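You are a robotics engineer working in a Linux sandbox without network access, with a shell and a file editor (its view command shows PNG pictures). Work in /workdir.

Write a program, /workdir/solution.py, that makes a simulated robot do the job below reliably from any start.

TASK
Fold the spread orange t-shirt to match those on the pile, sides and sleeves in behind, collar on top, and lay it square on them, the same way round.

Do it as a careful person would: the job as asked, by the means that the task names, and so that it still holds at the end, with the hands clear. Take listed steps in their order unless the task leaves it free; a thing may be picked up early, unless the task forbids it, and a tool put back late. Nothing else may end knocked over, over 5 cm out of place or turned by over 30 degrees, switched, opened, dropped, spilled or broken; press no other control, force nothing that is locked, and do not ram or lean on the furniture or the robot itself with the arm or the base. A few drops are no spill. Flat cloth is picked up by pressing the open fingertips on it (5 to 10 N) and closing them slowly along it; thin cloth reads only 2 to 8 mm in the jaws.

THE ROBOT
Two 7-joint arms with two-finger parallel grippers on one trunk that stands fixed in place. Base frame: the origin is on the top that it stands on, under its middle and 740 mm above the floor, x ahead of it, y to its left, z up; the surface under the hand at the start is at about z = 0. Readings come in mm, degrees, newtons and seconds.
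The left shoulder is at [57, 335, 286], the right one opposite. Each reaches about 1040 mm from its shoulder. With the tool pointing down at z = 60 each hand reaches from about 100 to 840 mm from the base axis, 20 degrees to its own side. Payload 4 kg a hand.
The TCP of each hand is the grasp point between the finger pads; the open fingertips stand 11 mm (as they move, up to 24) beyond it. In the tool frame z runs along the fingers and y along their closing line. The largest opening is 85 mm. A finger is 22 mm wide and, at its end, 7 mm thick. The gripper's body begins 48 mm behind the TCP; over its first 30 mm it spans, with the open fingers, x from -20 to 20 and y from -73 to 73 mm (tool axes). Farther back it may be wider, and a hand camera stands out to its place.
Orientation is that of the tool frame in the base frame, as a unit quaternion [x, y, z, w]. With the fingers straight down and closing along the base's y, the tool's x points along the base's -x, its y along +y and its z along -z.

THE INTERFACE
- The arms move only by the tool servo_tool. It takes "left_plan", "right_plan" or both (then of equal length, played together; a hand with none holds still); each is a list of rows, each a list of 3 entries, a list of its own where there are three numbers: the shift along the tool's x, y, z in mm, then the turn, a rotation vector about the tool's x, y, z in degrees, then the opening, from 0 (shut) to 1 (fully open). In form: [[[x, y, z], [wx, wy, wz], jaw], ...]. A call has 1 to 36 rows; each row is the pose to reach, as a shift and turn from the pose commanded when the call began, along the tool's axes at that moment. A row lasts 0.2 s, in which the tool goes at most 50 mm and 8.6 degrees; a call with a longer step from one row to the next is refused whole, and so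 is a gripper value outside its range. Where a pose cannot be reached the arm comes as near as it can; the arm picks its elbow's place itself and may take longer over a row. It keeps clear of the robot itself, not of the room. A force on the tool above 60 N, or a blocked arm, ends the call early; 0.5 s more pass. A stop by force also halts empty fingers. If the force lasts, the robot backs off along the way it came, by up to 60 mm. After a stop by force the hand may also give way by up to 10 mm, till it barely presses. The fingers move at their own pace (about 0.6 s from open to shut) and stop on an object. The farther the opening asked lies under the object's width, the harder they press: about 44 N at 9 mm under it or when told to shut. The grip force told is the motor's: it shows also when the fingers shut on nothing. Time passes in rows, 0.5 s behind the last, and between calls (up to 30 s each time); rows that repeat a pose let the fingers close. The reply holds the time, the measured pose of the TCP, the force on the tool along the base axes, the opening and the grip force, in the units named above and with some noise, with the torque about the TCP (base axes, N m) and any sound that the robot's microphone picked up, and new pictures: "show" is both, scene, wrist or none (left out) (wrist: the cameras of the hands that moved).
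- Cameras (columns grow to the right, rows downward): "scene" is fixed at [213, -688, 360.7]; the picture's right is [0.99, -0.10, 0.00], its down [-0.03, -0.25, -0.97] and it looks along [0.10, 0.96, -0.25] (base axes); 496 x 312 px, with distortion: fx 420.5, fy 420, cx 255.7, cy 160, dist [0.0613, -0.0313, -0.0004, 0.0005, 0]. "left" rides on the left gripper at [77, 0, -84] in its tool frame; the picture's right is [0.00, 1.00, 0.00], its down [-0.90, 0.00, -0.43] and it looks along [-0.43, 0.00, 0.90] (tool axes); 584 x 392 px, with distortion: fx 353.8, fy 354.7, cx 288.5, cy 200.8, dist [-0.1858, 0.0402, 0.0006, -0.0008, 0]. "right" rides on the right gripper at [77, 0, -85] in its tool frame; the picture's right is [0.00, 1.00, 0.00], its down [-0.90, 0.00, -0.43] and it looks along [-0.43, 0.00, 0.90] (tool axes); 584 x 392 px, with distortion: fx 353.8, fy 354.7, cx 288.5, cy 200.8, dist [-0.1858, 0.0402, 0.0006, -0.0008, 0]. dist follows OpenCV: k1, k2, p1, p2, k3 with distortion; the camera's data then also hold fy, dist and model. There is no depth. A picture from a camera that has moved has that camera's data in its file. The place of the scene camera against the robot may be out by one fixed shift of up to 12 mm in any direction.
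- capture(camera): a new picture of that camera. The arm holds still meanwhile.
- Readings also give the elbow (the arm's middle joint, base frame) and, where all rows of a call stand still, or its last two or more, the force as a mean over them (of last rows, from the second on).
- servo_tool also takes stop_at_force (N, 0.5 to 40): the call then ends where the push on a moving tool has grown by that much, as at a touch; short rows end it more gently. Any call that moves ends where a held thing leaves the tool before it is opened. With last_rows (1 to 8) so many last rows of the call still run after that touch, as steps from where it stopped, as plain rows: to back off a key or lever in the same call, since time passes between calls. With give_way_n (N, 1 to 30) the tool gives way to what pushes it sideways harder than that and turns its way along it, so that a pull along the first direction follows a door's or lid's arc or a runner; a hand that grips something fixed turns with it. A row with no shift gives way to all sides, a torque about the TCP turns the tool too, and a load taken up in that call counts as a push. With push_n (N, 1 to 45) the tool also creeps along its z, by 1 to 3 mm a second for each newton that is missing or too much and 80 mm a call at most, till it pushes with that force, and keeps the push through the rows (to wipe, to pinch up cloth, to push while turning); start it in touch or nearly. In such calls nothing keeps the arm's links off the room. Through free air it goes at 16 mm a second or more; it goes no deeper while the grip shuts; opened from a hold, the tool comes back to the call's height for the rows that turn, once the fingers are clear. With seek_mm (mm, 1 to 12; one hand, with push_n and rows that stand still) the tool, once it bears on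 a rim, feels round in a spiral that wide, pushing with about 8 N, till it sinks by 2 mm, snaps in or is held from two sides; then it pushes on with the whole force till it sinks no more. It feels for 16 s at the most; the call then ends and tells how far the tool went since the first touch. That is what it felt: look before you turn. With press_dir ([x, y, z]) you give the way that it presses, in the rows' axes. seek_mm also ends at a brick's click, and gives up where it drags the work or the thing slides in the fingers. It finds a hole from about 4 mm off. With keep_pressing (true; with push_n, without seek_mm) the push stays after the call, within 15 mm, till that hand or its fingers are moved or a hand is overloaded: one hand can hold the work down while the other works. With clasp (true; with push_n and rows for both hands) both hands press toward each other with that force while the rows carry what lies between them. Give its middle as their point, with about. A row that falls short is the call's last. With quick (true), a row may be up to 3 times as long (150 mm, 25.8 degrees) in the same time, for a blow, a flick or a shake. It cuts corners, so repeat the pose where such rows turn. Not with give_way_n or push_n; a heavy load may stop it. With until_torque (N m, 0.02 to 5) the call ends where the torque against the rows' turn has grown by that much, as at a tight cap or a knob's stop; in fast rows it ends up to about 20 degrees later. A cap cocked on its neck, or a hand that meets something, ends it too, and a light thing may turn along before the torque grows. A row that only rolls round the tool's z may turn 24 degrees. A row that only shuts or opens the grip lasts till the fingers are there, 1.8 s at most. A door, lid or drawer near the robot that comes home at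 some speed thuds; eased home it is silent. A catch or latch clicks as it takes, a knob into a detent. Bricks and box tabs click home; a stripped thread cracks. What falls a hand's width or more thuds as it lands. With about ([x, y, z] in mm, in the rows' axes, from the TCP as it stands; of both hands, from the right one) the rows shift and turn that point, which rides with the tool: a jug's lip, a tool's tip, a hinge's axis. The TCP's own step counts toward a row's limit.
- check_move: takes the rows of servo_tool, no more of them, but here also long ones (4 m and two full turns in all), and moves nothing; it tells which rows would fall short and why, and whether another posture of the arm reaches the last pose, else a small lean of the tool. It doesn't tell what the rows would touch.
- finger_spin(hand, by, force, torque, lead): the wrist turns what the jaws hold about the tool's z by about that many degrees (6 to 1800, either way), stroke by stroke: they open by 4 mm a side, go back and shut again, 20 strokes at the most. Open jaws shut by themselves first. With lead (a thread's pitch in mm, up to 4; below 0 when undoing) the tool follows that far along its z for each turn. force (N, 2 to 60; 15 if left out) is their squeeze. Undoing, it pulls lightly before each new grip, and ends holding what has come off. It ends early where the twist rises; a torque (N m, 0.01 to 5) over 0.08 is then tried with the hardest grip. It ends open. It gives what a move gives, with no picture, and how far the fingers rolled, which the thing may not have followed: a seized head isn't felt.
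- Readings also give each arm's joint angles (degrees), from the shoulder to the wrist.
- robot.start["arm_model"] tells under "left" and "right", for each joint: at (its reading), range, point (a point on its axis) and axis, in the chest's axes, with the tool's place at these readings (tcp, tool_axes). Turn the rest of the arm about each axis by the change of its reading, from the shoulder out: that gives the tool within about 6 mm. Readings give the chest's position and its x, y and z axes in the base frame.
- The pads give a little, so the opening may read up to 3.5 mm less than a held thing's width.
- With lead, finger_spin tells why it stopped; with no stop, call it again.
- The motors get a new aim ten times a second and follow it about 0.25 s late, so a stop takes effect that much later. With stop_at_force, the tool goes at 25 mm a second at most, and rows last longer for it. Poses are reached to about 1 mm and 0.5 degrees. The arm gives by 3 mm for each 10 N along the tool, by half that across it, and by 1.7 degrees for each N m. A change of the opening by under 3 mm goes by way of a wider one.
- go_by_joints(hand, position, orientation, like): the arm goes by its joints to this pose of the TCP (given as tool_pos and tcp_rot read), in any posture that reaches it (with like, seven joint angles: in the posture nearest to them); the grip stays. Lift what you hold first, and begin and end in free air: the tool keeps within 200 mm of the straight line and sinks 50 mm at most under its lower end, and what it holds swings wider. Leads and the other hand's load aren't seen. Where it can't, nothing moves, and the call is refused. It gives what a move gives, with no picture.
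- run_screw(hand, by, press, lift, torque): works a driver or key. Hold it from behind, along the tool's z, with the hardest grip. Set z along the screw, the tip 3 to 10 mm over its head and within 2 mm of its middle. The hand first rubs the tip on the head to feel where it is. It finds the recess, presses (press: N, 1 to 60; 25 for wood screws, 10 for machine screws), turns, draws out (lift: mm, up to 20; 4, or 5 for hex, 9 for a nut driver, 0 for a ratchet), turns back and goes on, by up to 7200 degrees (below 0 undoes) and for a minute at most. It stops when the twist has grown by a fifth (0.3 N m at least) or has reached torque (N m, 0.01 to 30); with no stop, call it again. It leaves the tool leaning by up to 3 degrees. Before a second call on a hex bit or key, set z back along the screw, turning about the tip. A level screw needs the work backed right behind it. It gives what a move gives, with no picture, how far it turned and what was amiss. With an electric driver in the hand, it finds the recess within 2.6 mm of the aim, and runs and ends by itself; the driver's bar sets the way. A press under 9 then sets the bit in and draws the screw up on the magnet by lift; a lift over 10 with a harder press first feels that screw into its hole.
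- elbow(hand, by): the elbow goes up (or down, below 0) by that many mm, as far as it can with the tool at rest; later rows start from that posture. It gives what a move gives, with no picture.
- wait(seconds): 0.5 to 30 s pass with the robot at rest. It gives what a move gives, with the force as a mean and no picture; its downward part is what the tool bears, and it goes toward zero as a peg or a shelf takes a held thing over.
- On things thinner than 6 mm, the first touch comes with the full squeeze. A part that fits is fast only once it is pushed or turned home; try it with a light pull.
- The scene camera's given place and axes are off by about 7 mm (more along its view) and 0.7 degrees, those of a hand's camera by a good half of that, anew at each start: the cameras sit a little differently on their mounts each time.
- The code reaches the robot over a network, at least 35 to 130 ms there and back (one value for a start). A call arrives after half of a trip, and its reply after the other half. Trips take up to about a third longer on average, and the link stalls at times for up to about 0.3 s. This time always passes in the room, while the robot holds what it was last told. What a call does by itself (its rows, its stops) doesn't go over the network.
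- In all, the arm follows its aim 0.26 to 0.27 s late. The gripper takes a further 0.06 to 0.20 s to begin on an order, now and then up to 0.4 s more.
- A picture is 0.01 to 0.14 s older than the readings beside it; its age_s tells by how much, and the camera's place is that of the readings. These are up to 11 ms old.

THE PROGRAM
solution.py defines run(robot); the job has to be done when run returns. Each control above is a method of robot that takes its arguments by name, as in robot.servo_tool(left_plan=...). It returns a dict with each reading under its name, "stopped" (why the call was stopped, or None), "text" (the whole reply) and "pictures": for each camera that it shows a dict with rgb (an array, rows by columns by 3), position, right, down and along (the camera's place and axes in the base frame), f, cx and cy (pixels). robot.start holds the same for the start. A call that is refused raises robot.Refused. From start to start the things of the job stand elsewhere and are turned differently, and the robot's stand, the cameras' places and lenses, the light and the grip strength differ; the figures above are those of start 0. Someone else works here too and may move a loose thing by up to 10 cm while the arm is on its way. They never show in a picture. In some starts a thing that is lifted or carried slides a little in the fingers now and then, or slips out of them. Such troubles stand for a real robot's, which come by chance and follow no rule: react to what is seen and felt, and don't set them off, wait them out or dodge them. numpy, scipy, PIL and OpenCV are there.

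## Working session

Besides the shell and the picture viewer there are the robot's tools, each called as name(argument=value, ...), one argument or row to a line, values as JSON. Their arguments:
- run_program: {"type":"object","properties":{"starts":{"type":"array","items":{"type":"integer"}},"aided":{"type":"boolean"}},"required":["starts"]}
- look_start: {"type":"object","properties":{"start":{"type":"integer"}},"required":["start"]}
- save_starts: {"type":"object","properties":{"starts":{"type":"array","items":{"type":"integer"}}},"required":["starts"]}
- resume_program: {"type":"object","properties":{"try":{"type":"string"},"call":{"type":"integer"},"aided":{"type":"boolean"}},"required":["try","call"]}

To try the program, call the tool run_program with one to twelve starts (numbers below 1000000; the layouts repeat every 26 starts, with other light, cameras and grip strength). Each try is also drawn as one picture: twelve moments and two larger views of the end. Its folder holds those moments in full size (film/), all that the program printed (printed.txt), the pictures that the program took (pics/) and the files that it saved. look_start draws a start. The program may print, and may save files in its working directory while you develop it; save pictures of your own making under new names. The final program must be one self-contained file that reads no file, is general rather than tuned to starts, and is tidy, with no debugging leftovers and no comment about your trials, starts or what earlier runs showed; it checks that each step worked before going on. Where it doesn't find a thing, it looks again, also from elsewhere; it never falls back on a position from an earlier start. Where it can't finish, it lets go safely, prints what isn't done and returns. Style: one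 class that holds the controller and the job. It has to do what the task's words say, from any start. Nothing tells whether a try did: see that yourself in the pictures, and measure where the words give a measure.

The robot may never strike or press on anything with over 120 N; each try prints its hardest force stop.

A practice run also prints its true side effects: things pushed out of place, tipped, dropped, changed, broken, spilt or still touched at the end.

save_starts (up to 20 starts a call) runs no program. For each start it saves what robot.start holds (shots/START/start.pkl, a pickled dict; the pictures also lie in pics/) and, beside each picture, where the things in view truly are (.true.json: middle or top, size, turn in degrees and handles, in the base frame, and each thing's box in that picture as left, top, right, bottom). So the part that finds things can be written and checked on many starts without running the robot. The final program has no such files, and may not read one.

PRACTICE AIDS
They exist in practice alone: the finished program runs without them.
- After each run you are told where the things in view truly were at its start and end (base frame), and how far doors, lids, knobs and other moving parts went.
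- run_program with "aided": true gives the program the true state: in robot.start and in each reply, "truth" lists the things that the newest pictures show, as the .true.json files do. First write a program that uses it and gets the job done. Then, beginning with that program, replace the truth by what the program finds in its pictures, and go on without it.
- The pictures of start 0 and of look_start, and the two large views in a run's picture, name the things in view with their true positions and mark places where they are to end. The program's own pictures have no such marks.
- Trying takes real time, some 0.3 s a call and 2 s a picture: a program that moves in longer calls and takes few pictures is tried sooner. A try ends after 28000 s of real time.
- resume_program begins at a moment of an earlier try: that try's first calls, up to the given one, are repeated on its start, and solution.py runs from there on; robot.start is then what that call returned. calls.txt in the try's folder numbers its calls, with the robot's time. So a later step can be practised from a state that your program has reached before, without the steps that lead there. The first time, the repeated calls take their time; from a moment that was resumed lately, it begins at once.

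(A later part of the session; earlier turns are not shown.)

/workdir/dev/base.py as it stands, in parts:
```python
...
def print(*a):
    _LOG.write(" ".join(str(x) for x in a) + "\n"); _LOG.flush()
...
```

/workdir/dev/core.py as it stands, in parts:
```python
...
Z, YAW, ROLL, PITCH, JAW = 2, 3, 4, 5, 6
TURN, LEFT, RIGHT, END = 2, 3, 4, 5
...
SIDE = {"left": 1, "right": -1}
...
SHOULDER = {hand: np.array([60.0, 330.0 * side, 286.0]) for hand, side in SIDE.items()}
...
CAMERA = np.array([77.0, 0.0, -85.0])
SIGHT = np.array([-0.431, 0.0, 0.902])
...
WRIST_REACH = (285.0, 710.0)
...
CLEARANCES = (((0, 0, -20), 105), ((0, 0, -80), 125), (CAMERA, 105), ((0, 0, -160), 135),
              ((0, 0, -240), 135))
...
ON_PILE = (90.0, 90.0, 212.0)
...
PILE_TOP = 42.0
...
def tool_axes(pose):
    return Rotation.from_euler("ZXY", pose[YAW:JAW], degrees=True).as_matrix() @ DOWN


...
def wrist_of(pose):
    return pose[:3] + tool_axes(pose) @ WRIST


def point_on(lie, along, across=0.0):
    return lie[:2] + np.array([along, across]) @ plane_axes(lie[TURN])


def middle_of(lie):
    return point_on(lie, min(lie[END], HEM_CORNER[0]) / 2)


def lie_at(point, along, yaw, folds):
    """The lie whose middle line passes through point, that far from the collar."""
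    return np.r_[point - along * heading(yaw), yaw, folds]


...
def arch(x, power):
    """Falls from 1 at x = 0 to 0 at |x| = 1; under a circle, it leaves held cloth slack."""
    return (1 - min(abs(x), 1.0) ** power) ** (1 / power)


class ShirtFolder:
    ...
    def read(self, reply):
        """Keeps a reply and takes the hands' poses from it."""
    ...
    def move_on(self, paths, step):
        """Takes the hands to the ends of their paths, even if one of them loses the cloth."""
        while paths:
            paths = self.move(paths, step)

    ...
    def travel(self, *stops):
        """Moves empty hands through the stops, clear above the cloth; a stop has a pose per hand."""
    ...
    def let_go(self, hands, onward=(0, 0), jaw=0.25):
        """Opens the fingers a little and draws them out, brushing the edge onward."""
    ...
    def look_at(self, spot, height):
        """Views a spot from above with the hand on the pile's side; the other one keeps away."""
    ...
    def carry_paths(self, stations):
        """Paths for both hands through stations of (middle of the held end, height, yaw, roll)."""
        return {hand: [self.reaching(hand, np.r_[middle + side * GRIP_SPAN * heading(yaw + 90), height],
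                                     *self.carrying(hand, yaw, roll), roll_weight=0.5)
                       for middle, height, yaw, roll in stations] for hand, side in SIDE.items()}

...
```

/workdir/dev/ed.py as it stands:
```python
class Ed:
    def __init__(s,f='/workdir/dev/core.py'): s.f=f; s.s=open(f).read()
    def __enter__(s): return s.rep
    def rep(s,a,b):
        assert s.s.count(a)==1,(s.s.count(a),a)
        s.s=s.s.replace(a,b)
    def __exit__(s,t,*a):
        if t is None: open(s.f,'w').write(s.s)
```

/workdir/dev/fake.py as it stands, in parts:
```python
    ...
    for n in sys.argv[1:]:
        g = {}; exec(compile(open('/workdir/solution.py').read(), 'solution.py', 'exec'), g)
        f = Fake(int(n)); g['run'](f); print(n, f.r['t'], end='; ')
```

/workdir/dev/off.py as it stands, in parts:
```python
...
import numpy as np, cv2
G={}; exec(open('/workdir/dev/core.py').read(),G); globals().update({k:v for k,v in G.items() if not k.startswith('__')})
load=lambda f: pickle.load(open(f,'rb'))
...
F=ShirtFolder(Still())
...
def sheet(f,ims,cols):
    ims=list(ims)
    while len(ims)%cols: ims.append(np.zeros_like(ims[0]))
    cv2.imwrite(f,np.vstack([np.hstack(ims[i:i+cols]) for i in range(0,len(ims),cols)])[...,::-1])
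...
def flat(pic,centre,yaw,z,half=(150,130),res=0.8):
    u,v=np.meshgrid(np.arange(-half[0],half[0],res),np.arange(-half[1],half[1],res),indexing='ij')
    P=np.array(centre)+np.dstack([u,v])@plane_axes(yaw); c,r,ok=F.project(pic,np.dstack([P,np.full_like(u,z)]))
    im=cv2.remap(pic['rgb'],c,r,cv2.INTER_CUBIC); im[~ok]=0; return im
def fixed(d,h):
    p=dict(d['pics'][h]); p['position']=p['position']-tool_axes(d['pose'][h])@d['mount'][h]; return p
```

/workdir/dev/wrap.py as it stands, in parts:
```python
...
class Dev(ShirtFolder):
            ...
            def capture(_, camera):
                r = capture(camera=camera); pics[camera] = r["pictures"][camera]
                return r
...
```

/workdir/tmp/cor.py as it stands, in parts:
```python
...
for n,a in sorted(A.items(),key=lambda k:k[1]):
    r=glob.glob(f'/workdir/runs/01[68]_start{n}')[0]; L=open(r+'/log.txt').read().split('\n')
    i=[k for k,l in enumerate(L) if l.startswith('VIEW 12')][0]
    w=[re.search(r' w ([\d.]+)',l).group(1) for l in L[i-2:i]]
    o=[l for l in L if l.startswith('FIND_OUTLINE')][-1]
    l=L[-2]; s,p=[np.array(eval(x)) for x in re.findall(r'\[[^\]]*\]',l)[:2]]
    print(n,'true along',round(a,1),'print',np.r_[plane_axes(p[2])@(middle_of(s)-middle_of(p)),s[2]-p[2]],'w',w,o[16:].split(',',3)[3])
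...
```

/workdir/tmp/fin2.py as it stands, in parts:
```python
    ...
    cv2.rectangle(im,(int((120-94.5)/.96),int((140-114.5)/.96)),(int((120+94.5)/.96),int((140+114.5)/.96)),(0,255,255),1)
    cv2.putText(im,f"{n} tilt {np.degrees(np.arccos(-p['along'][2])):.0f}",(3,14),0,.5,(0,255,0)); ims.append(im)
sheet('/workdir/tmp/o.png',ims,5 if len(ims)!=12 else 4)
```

View /workdir/tmp/o.png

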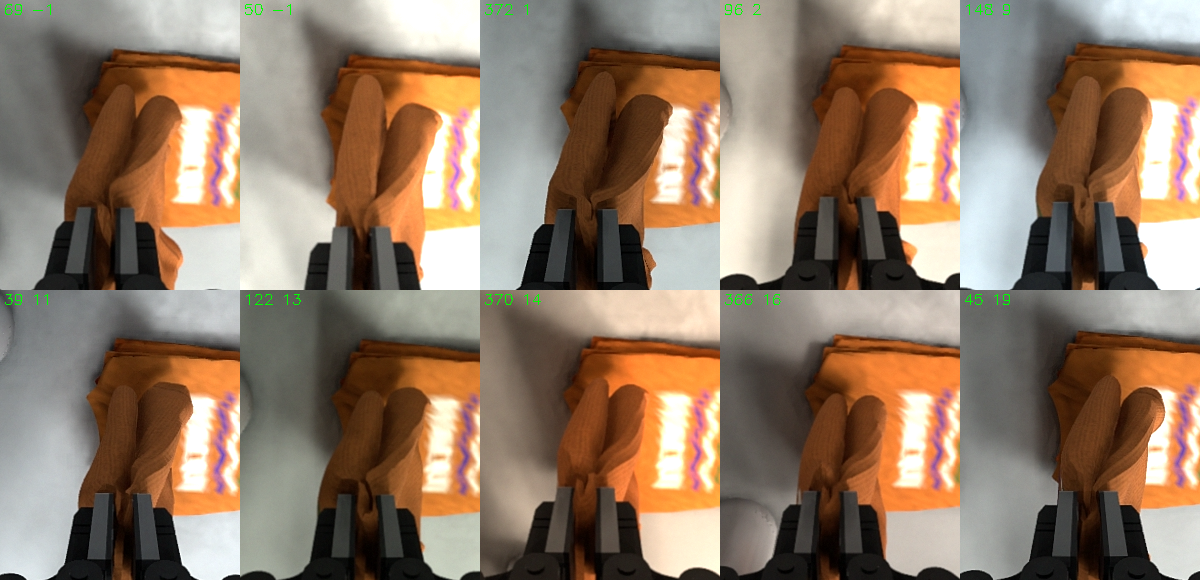

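```bash
cd /workdir; cat > dev/lay.py <<'EOF'


# ---- lay-down experiments from a resumed moment (development only)
def run(robot):
    d = Dev(robot)
    for h in SIDE: d.pose[h][JAW] = 0.0
    d.holding = set(SIDE)
    pile = d.pile = np.r_[STATE["pile"], ON_PILE]; end = STATE["end"]; length = end - 32.5
    d.mount_error = {"left": np.array(STATE["mount"]), "right": np.zeros(3)}
    top = PILE_TOP + length + 25
    collar = (ON_PILE[2] - end) / 2 - 5
    down = [(point_on(pile, collar + a), h, pile[TURN], r) for a, h, r in PATH(length, top)]
    cuts = list(CUTS) + [len(down)]
    for a, b in zip([0] + cuts, cuts):
        d.move_on(d.carry_paths(down[a:b]), 25.0)
        if CUTS: robot.capture(camera="left")
    d.let_go(SIDE, jaw=0.35)
    d.shirt = pile
    d.look_at(middle_of(pile), PILE_TOP + 20)
    # low look at the stack's right side
    pose = np.array([0, 0, 0, pile[TURN] + 270, 0, 48, 1.0])
    pose[:3] = np.r_[middle_of(pile), 45] - tool_axes(pose) @ (CAMERA + 330 * SIGHT)
    pose[Z] = max(pose[Z], 150)
    if SIDEVIEW:
        d.travel({"left": pose}); robot.capture(camera="left")
EOF
cat > dev/mklay.py <<'EOF'
import sys,glob,re,numpy as np
n,path=sys.argv[1],sys.argv[2]; cuts=sys.argv[3] if len(sys.argv)>3 else '()'
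r=sorted(glob.glob(f'/workdir/runs/01[68]_start{n}'))[0]; L=open(r+'/log.txt').read().strip().split('\n')
g=[eval(x) for x in re.findall(r'\[[^\]]*\]',L[-1])]
end=eval([l for l in L if l.startswith('FIND_OUTLINE')][-1][16:])[5]
caps=[l.split()[0] for l in open(r+'/calls.txt') if 'capture' in l]
s=''.join(open('/workdir/dev/'+f).read() for f in('core.py','wrap.py','lay.py'))
s+=f"\nSTATE = {dict(pile=g[1][:3],end=end,mount=g[3])!r}\nCUTS = {cuts}\nSIDEVIEW = False\nPATH = lambda length, top: {path}\n"
open('/workdir/solution.py','w').write(s); print(r,'call',caps[-2],s[s.rindex('STATE'):])
EOF
python3 dev/mklay.py 45 "[(-12, top, -10.)] + [(-12 + (length + 12) * t, PILE_TOP + 14 + (length - 14) * arch(t, 1.3), -10 - 15 * t) for t in np.linspace(0, 1, 11)]" "(1,2,3,4,6,8,10)"
```

```text
/workdir/runs/018_start45 call 89 STATE = {'pile': [262.4, 386.2, -1.9], 'end': 225.0, 'mount': [-1.6, 8.2, 0.0]}
CUTS = (1,2,3,4,6,8,10)
SIDEVIEW = False
PATH = lambda length, top: [(-12, top, -10.)] + [(-12 + (length + 12) * t, PILE_TOP + 14 + (length - 14) * arch(t, 1.3), -10 - 15 * t) for t in np.linspace(0, 1, 11)]
```

resume_program(
  try="018_start45",
  call=89,
  aided=false,
)

```text
start 45: the program ran to its end; ended at 195 s after 20 calls; force stops 0; side effects: none; picture: runs/019_start45/film.png
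truly, at the start (base frame, mm): orange t-shirt middle [299.0, 25.0, 2.0]; folded orange t-shirt middle [362.0, 387.0, 31.0], turned 88.0 degrees; folded orange t-shirt middle [364.0, 398.0, 10.0], turned 86.0 degrees; marker pack middle [470.0, -375.0, 10.0], turned -180.0 degrees; mini eraser middle [320.0, -375.0, 10.0], turned 176.0 degrees
truly, at the end (base frame, mm): orange t-shirt middle [381.0, 384.0, 55.0]; marker pack middle [470.0, -375.0, 10.0], turned -180.0 degrees; mini eraser middle [320.0, -375.0, 10.0], turned 176.0 degrees; folded orange t-shirt middle [362.0, 387.0, 31.0], turned 88.0 degrees; brown mailer right inner wall middle [445.0, -471.0, 2.0], turned to 0.0 degrees (shut 90.0, open 0.0); brown mailer right wall top middle [445.0, -505.0, 2.0], turned to 0.0 degrees (shut 90.0, open 0.0); folded orange t-shirt middle [364.0, 398.0, 10.0], turned 86.0 degrees; brown mailer right outer wall middle [445.0, -540.0, 2.0], turned to 0.0 degrees (shut 90.0, open 0.0); magnet pack middle [215.0, -375.0, 9.0], turned -177.0 degrees; brown mailer right back ear middle [353.0, -548.0, 2.0], turned to 0.0 degrees (shut 90.0, open 0.0); brown mailer right front ear middle [537.0, -548.0, 2.0], turned to -0.0 degrees (shut 90.0, open 0.0); brown mailer right lid wing middle [260.0, -560.0, 2.0], turned to 0.0 degrees (shut 90.0, open 0.0)
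truly, parts that move: brown mailer right inner wall turns from 90 (shut) to 0 (open) degrees: 0 at the start, 0 to 0 on the way, 0 at the end; brown mailer right wall top turns from 90 (shut) to 0 (open) degrees: 0 at the start, 0 to 0 on the way, 0 at the end; brown mailer right outer wall turns from 90 (shut) to 0 (open) degrees: 0 at the start, 0 to 0 on the way, 0 at the end; brown mailer right front ear turns from 90 (shut) to 0 (open) degrees: -0 at the start, -0 to -0 on the way, -0 at the end; brown mailer right back ear turns from 90 (shut) to 0 (open) degrees: 0 at the start, 0 to 0 on the way, 0 at the end; brown mailer right lid wing turns from 90 (shut) to 0 (open) degrees: 0 at the start, 0 to 0 on the way, 0 at the end
```

```bash
cd /workdir; ls runs/019_start45/pics | grep png | tr '\n' ' '; cat > tmp/seq.py <<'EOF'
import sys,glob,cv2,numpy as np
ims=[]
for r in sys.argv[1:]:
    fs=sorted(glob.glob(r+'/pics/*_left.png'))[1:]
    for f in fs[-9:]:
        im=cv2.imread(f)[20:360,60:460]; im=cv2.resize(np.clip(im*1.7,0,255).astype('u1'),None,fx=.8,fy=.8,interpolation=cv2.INTER_AREA); cv2.putText(im,f[-12:-4],(3,14),0,.5,(0,255,0)); ims.append(im)
while len(ims)%4: ims.append(ims[0]*0)
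cv2.imwrite('/workdir/tmp/o.png',np.vstack([np.hstack(ims[i:i+4]) for i in range(0,len(ims),4)]))
EOF
python3 tmp/seq.py runs/019_start45
```

```text
112_left.png 114_left.png 116_left.png 118_left.png 120_left.png 122_left.png 124_left.png 127_left.png 129_left.png 134_left.png 
```

View /workdir/tmp/o.png

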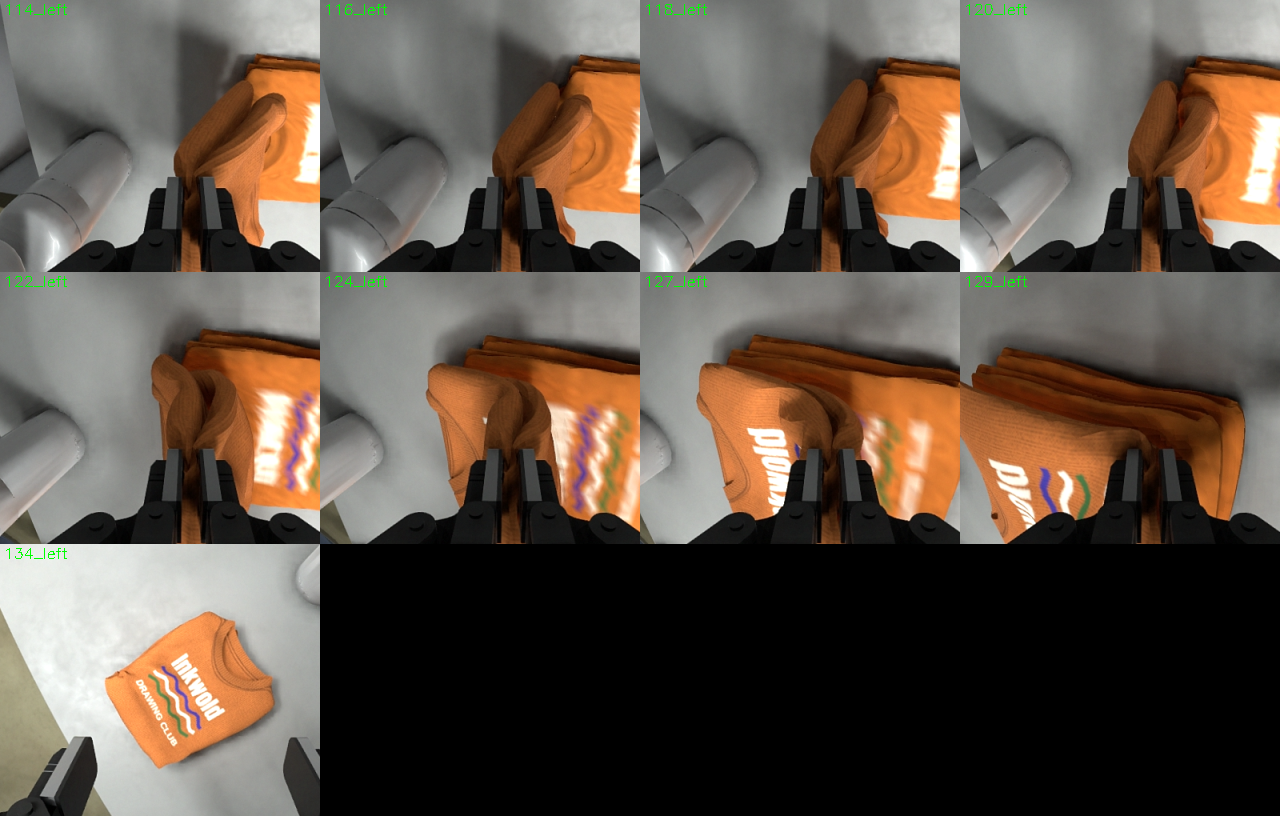

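```bash
cd /workdir; python3 dev/mklay.py 45 "[(-26, top, -10.)] + [(-26 + (length + 26) * t, PILE_TOP + 14 + (length - 36) * arch(t, 1.3), -10 - 15 * t) for t in np.linspace(0, 1, 11)]" "(1,2,3,4,6,8,10)" >/dev/null
```

```text
(no output)
```

resume_program(
  try="018_start45",
  call=89,
  aided=false,
)

```text
start 45: the program ran to its end; ended at 196 s after 20 calls; force stops 0; side effects: none; picture: runs/020_start45/film.png
truly, at the start (base frame, mm): orange t-shirt middle [299.0, 25.0, 2.0]; folded orange t-shirt middle [362.0, 387.0, 31.0], turned 88.0 degrees; folded orange t-shirt middle [364.0, 398.0, 10.0], turned 86.0 degrees; marker pack middle [470.0, -375.0, 10.0], turned -180.0 degrees; mini eraser middle [320.0, -375.0, 10.0], turned 176.0 degrees
truly, at the end (base frame, mm): orange t-shirt middle [375.0, 381.0, 54.0]; marker pack middle [470.0, -375.0, 10.0], turned -180.0 degrees; mini eraser middle [320.0, -375.0, 10.0], turned 176.0 degrees; folded orange t-shirt middle [362.0, 387.0, 31.0], turned 88.0 degrees; brown mailer right inner wall middle [445.0, -471.0, 2.0], turned to 0.0 degrees (shut 90.0, open 0.0); brown mailer right wall top middle [445.0, -505.0, 2.0], turned to 0.0 degrees (shut 90.0, open 0.0); folded orange t-shirt middle [364.0, 398.0, 10.0], turned 86.0 degrees; brown mailer right outer wall middle [445.0, -540.0, 2.0], turned to 0.0 degrees (shut 90.0, open 0.0); magnet pack middle [215.0, -375.0, 9.0], turned -177.0 degrees; brown mailer right back ear middle [353.0, -548.0, 2.0], turned to 0.0 degrees (shut 90.0, open 0.0); brown mailer right front ear middle [537.0, -548.0, 2.0], turned to -0.0 degrees (shut 90.0, open 0.0); brown mailer right lid wing middle [260.0, -560.0, 2.0],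 turned to 0.0 degrees (shut 90.0, open 0.0)
truly, parts that move: brown mailer right inner wall turns from 90 (shut) to 0 (open) degrees: 0 at the start, 0 to 0 on the way, 0 at the end; brown mailer right wall top turns from 90 (shut) to 0 (open) degrees: 0 at the start, 0 to 0 on the way, 0 at the end; brown mailer right outer wall turns from 90 (shut) to 0 (open) degrees: 0 at the start, 0 to 0 on the way, 0 at the end; brown mailer right back ear turns from 90 (shut) to 0 (open) degrees: 0 at the start, 0 to 0 on the way, 0 at the end; brown mailer right front ear turns from 90 (shut) to 0 (open) degrees: -0 at the start, -0 to -0 on the way, -0 at the end; brown mailer right lid wing turns from 90 (shut) to 0 (open) degrees: 0 at the start, 0 to 0 on the way, 0 at the end
```

```bash
cd /workdir; python3 tmp/seq.py $(ls -d runs/*_start45 | tail -1)
```

```text
(no output)
```

View /workdir/tmp/o.png

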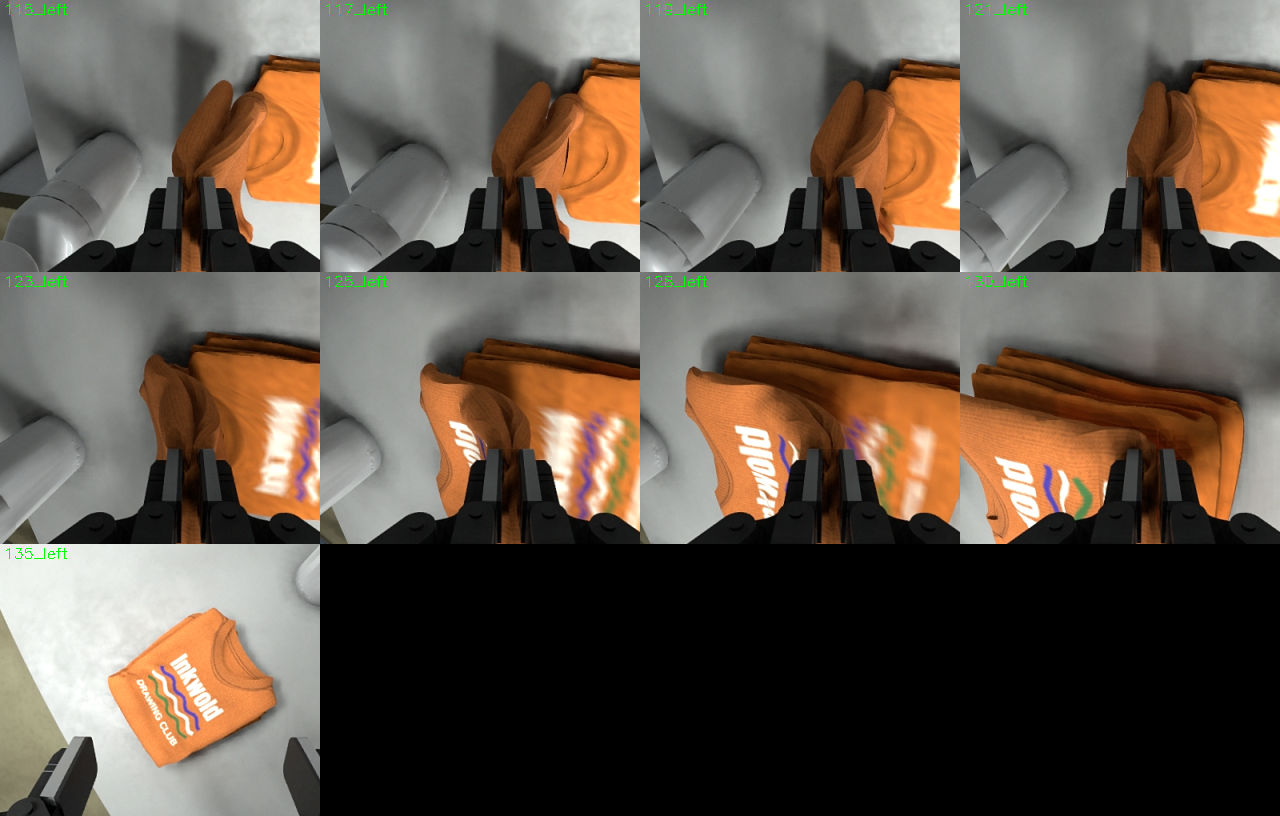

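```bash
cd /workdir; cat > tmp/cmp.py <<'EOF'
"""final stacks (dev build) round the true pile with the mount error taken out: run:x,y,turned"""
import sys; sys.path.insert(0,'/workdir/dev')
from off import *
ims=[]
for a in sys.argv[1:]:
    n,t=a.split(':'); x,y,turn=map(float,t.split(','))
    d=load(sorted(glob.glob(f'/workdir/runs/{n}/v*.pkl'))[-1]); p=fixed(d,'left')
    im=flat(p,(x,y),turn-90,60,half=(140,120),res=0.8).copy()
    im=np.clip(im*(150/np.percentile(im,80)),0,255).astype('u1')
    cv2.rectangle(im,(int((120-94.5)/.8),int((140-114.5)/.8)),(int((120+94.5)/.8),int((140+114.5)/.8)),(0,255,255),1)
    cv2.putText(im,f"{n} tilt {np.degrees(np.arccos(-p['along'][2])):.0f}",(3,14),0,.5,(0,255,0)); ims.append(im)
sheet('/workdir/tmp/o.png',ims,min(4,len(ims)))
EOF
python3 tmp/cmp.py 018_start45:362,387,88 019_start45:362,387,88 020_start45:362,387,88
```

```text
(no output)
```

View /workdir/tmp/o.png

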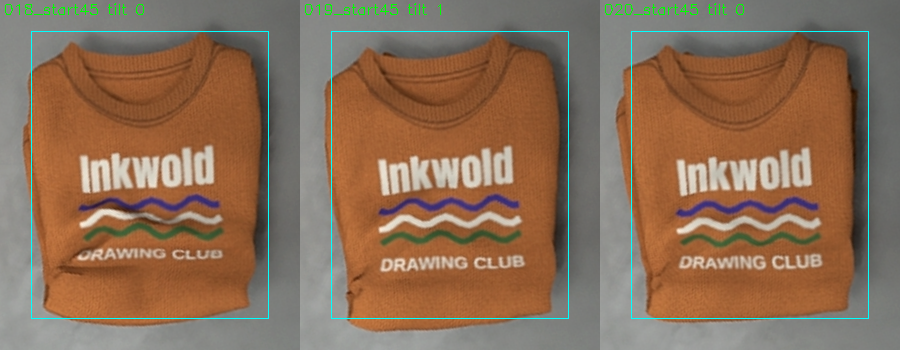

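```bash
cd /workdir; cat > tmp/room.py <<'EOF'
import sys; sys.path.insert(0,'/workdir/dev')
from off import *
T={0:(328,427,120),13:(317,334,118),14:(414,472,86),15:(312,453,97),16:(269,449,93),17:(363,382,75),18:(306,353,104),19:(361,387,89),20:(316,478,87),21:(341,411,100),22:(374,346,111),23:(405,447,60),24:(355,476,90),
1:(301,366,59),2:(305,359,62),3:(338,378,100),4:(311,382,83),5:(248,520,123),6:(247,517,80),7:(357,452,67),8:(378,298,109),9:(383,459,123),10:(237,510,77),11:(291,332,102),12:(271,394,101)}
def viol(hand,p):
    A=tool_axes(p); v=0
    for pt,gap in CLEARANCES:
        for o in SIDE: v=max(v,gap-np.linalg.norm((p[:3]+A@np.asarray(pt,float)-SHOULDER[o])[:2]))
    r=np.linalg.norm(wrist_of(p)-SHOULDER[hand]); return max(v,abs(r-np.clip(r,*WRIST_REACH)))
for n,(x,y,t) in sorted(T.items()):
    pile=lie_at(np.array([x,y],float),106,t-90,ON_PILE); length=187; top=PILE_TOP+length+25; collar=-9; out=[]
    for back,drop in((12,14),(26,36)):
        down=[(point_on(pile,collar-back),top,pile[2],-10.)]+[(point_on(pile,collar-back+(length+back)*t),PILE_TOP+14+(length-drop)*arch(t,1.3),pile[2],-10-15*t) for t in np.linspace(0,1,11)]
        P=F.carry_paths(down)
        out.append(' '.join(f"{h[0]} lean {P[h][1][4]:4.0f},{P[h][1][5]:3.0f} short {max(viol(h,p) for p in P[h]):2.0f}" for h in SIDE))
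    print(f'{n:2d}',' | '.join(out))
EOF
python3 tmp/room.py
```

```text
 0 l lean  -10,  0 short  0 r lean  -10, 40 short  1 | l lean  -10,  0 short  0 r lean  -10, 40 short  1
 1 l lean  -10,  0 short  0 r lean  -44, 32 short  1 | l lean  -10,  0 short  0 r lean  -48, 22 short  2
 2 l lean  -10,  0 short  0 r lean  -36, 36 short  0 | l lean  -10,  0 short  0 r lean  -46, 28 short  3
 3 l lean  -10,  0 short  0 r lean  -10, 40 short  0 | l lean  -10,  0 short  0 r lean  -10, 40 short  0
 4 l lean  -10,  0 short  0 r lean  -10, 40 short  0 | l lean  -10,  0 short  0 r lean  -10, 40 short  0
 5 l lean  -10,  0 short  0 r lean  -10, 40 short  1 | l lean  -10,  0 short  0 r lean  -10, 40 short  1
 6 l lean  -10,  0 short  0 r lean  -40, 30 short  0 | l lean  -10,  0 short  0 r lean  -42, 26 short  1
 7 l lean  -10,  0 short  0 r lean  -24, 40 short  0 | l lean  -10,  0 short  0 r lean  -28, 40 short  0
 8 l lean  -10,  0 short  0 r lean  -10, 40 short  0 | l lean  -10,  0 short  0 r lean  -10, 40 short  0
 9 l lean  -10,  0 short  0 r lean  -10, 40 short  2 | l lean  -10,  0 short  0 r lean  -10, 40 short  1
10 l lean  -10,  0 short  0 r lean  -44, 24 short  0 | l lean  -10,  0 short  0 r lean  -44, 20 short  1
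11 l lean  -14,  0 short  0 r lean  -10, 40 short  0 | l lean  -22, -2 short  0 r lean  -10, 40 short  0
12 l lean  -10,  0 short  0 r lean  -10, 40 short  0 | l lean  -10,  0 short  0 r lean  -10, 40 short  0
13 l lean  -10,  0 short  0 r lean  -10, 40 short  0 | l lean  -16,  0 short  0 r lean  -10, 40 short  0
14 l lean  -10,  0 short  0 r lean  -10, 40 short  0 | l lean  -10,  0 short  0 r lean  -10, 40 short  0
15 l lean  -10,  0 short  0 r lean  -10, 40 short  0 | l lean  -10,  0 short  0 r lean  -10, 40 short  0
16 l lean  -10,  0 short  0 r lean  -28, 38 short  0 | l lean  -10,  0 short  0 r lean  -42, 34 short  6
17 l lean  -10,  0 short  0 r lean  -10, 40 short  0 | l lean  -10,  0 short  0 r lean  -10, 40 short  0
18 l lean  -10,  0 short  0 r lean  -10, 40 short  0 | l lean  -10,  0 short  0 r lean  -10, 40 short  0
19 l lean  -10,  0 short  0 r lean  -10, 40 short  0 | l lean  -10,  0 short  0 r lean  -10, 40 short  0
20 l lean  -10,  0 short  0 r lean  -12, 40 short  0 | l lean  -10,  0 short  0 r lean  -14, 42 short  0
21 l lean  -10,  0 short  0 r lean  -10, 40 short  0 | l lean  -10,  0 short  0 r lean  -10, 40 short  0
22 l lean  -10,  0 short  0 r lean  -10, 40 short  0 | l lean  -10,  0 short  0 r lean  -10, 40 short  0
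23 l lean  -10,  0 short  0 r lean  -22, 38 short  0 | l lean  -10,  0 short  0 r lean  -26, 40 short  0
24 l lean  -10,  0 short  0 r lean  -10, 40 short  0 | l lean  -10,  0 short  0 r lean  -10, 40 short  0
```

```bash
cd /workdir; cat > tmp/ed24.py <<'EOF'
import sys; sys.path.insert(0,'/workdir/dev')
from ed import Ed
with Ed() as rep:
    rep('''        down = [(point_on(pile, collar - 12), top, pile[TURN], -10.0)]
        down += [(point_on(pile, collar - 12 + (length + 12) * t), PILE_TOP + 14 + (length - 14) * arch(t, 1.3),
''','''        # Both hanging halves go down just behind the pile's edge, so that they trail and end up taut.
        down = [(point_on(pile, collar - 23), top, pile[TURN], -10.0)]
        down += [(point_on(pile, collar - 23 + (length + 23) * t), PILE_TOP + 14 + (length - 34) * arch(t, 1.3),
''')
EOF
python3 tmp/ed24.py; python3 dev/sim.py 1 2>&1 | tail -4; cat dev/core.py dev/wrap.py > solution.py; cp dev/core.py dev/core_021.py
```

```text
1 t 159.6 calls 71 views 13 [-1.9  2.   0. ]
```

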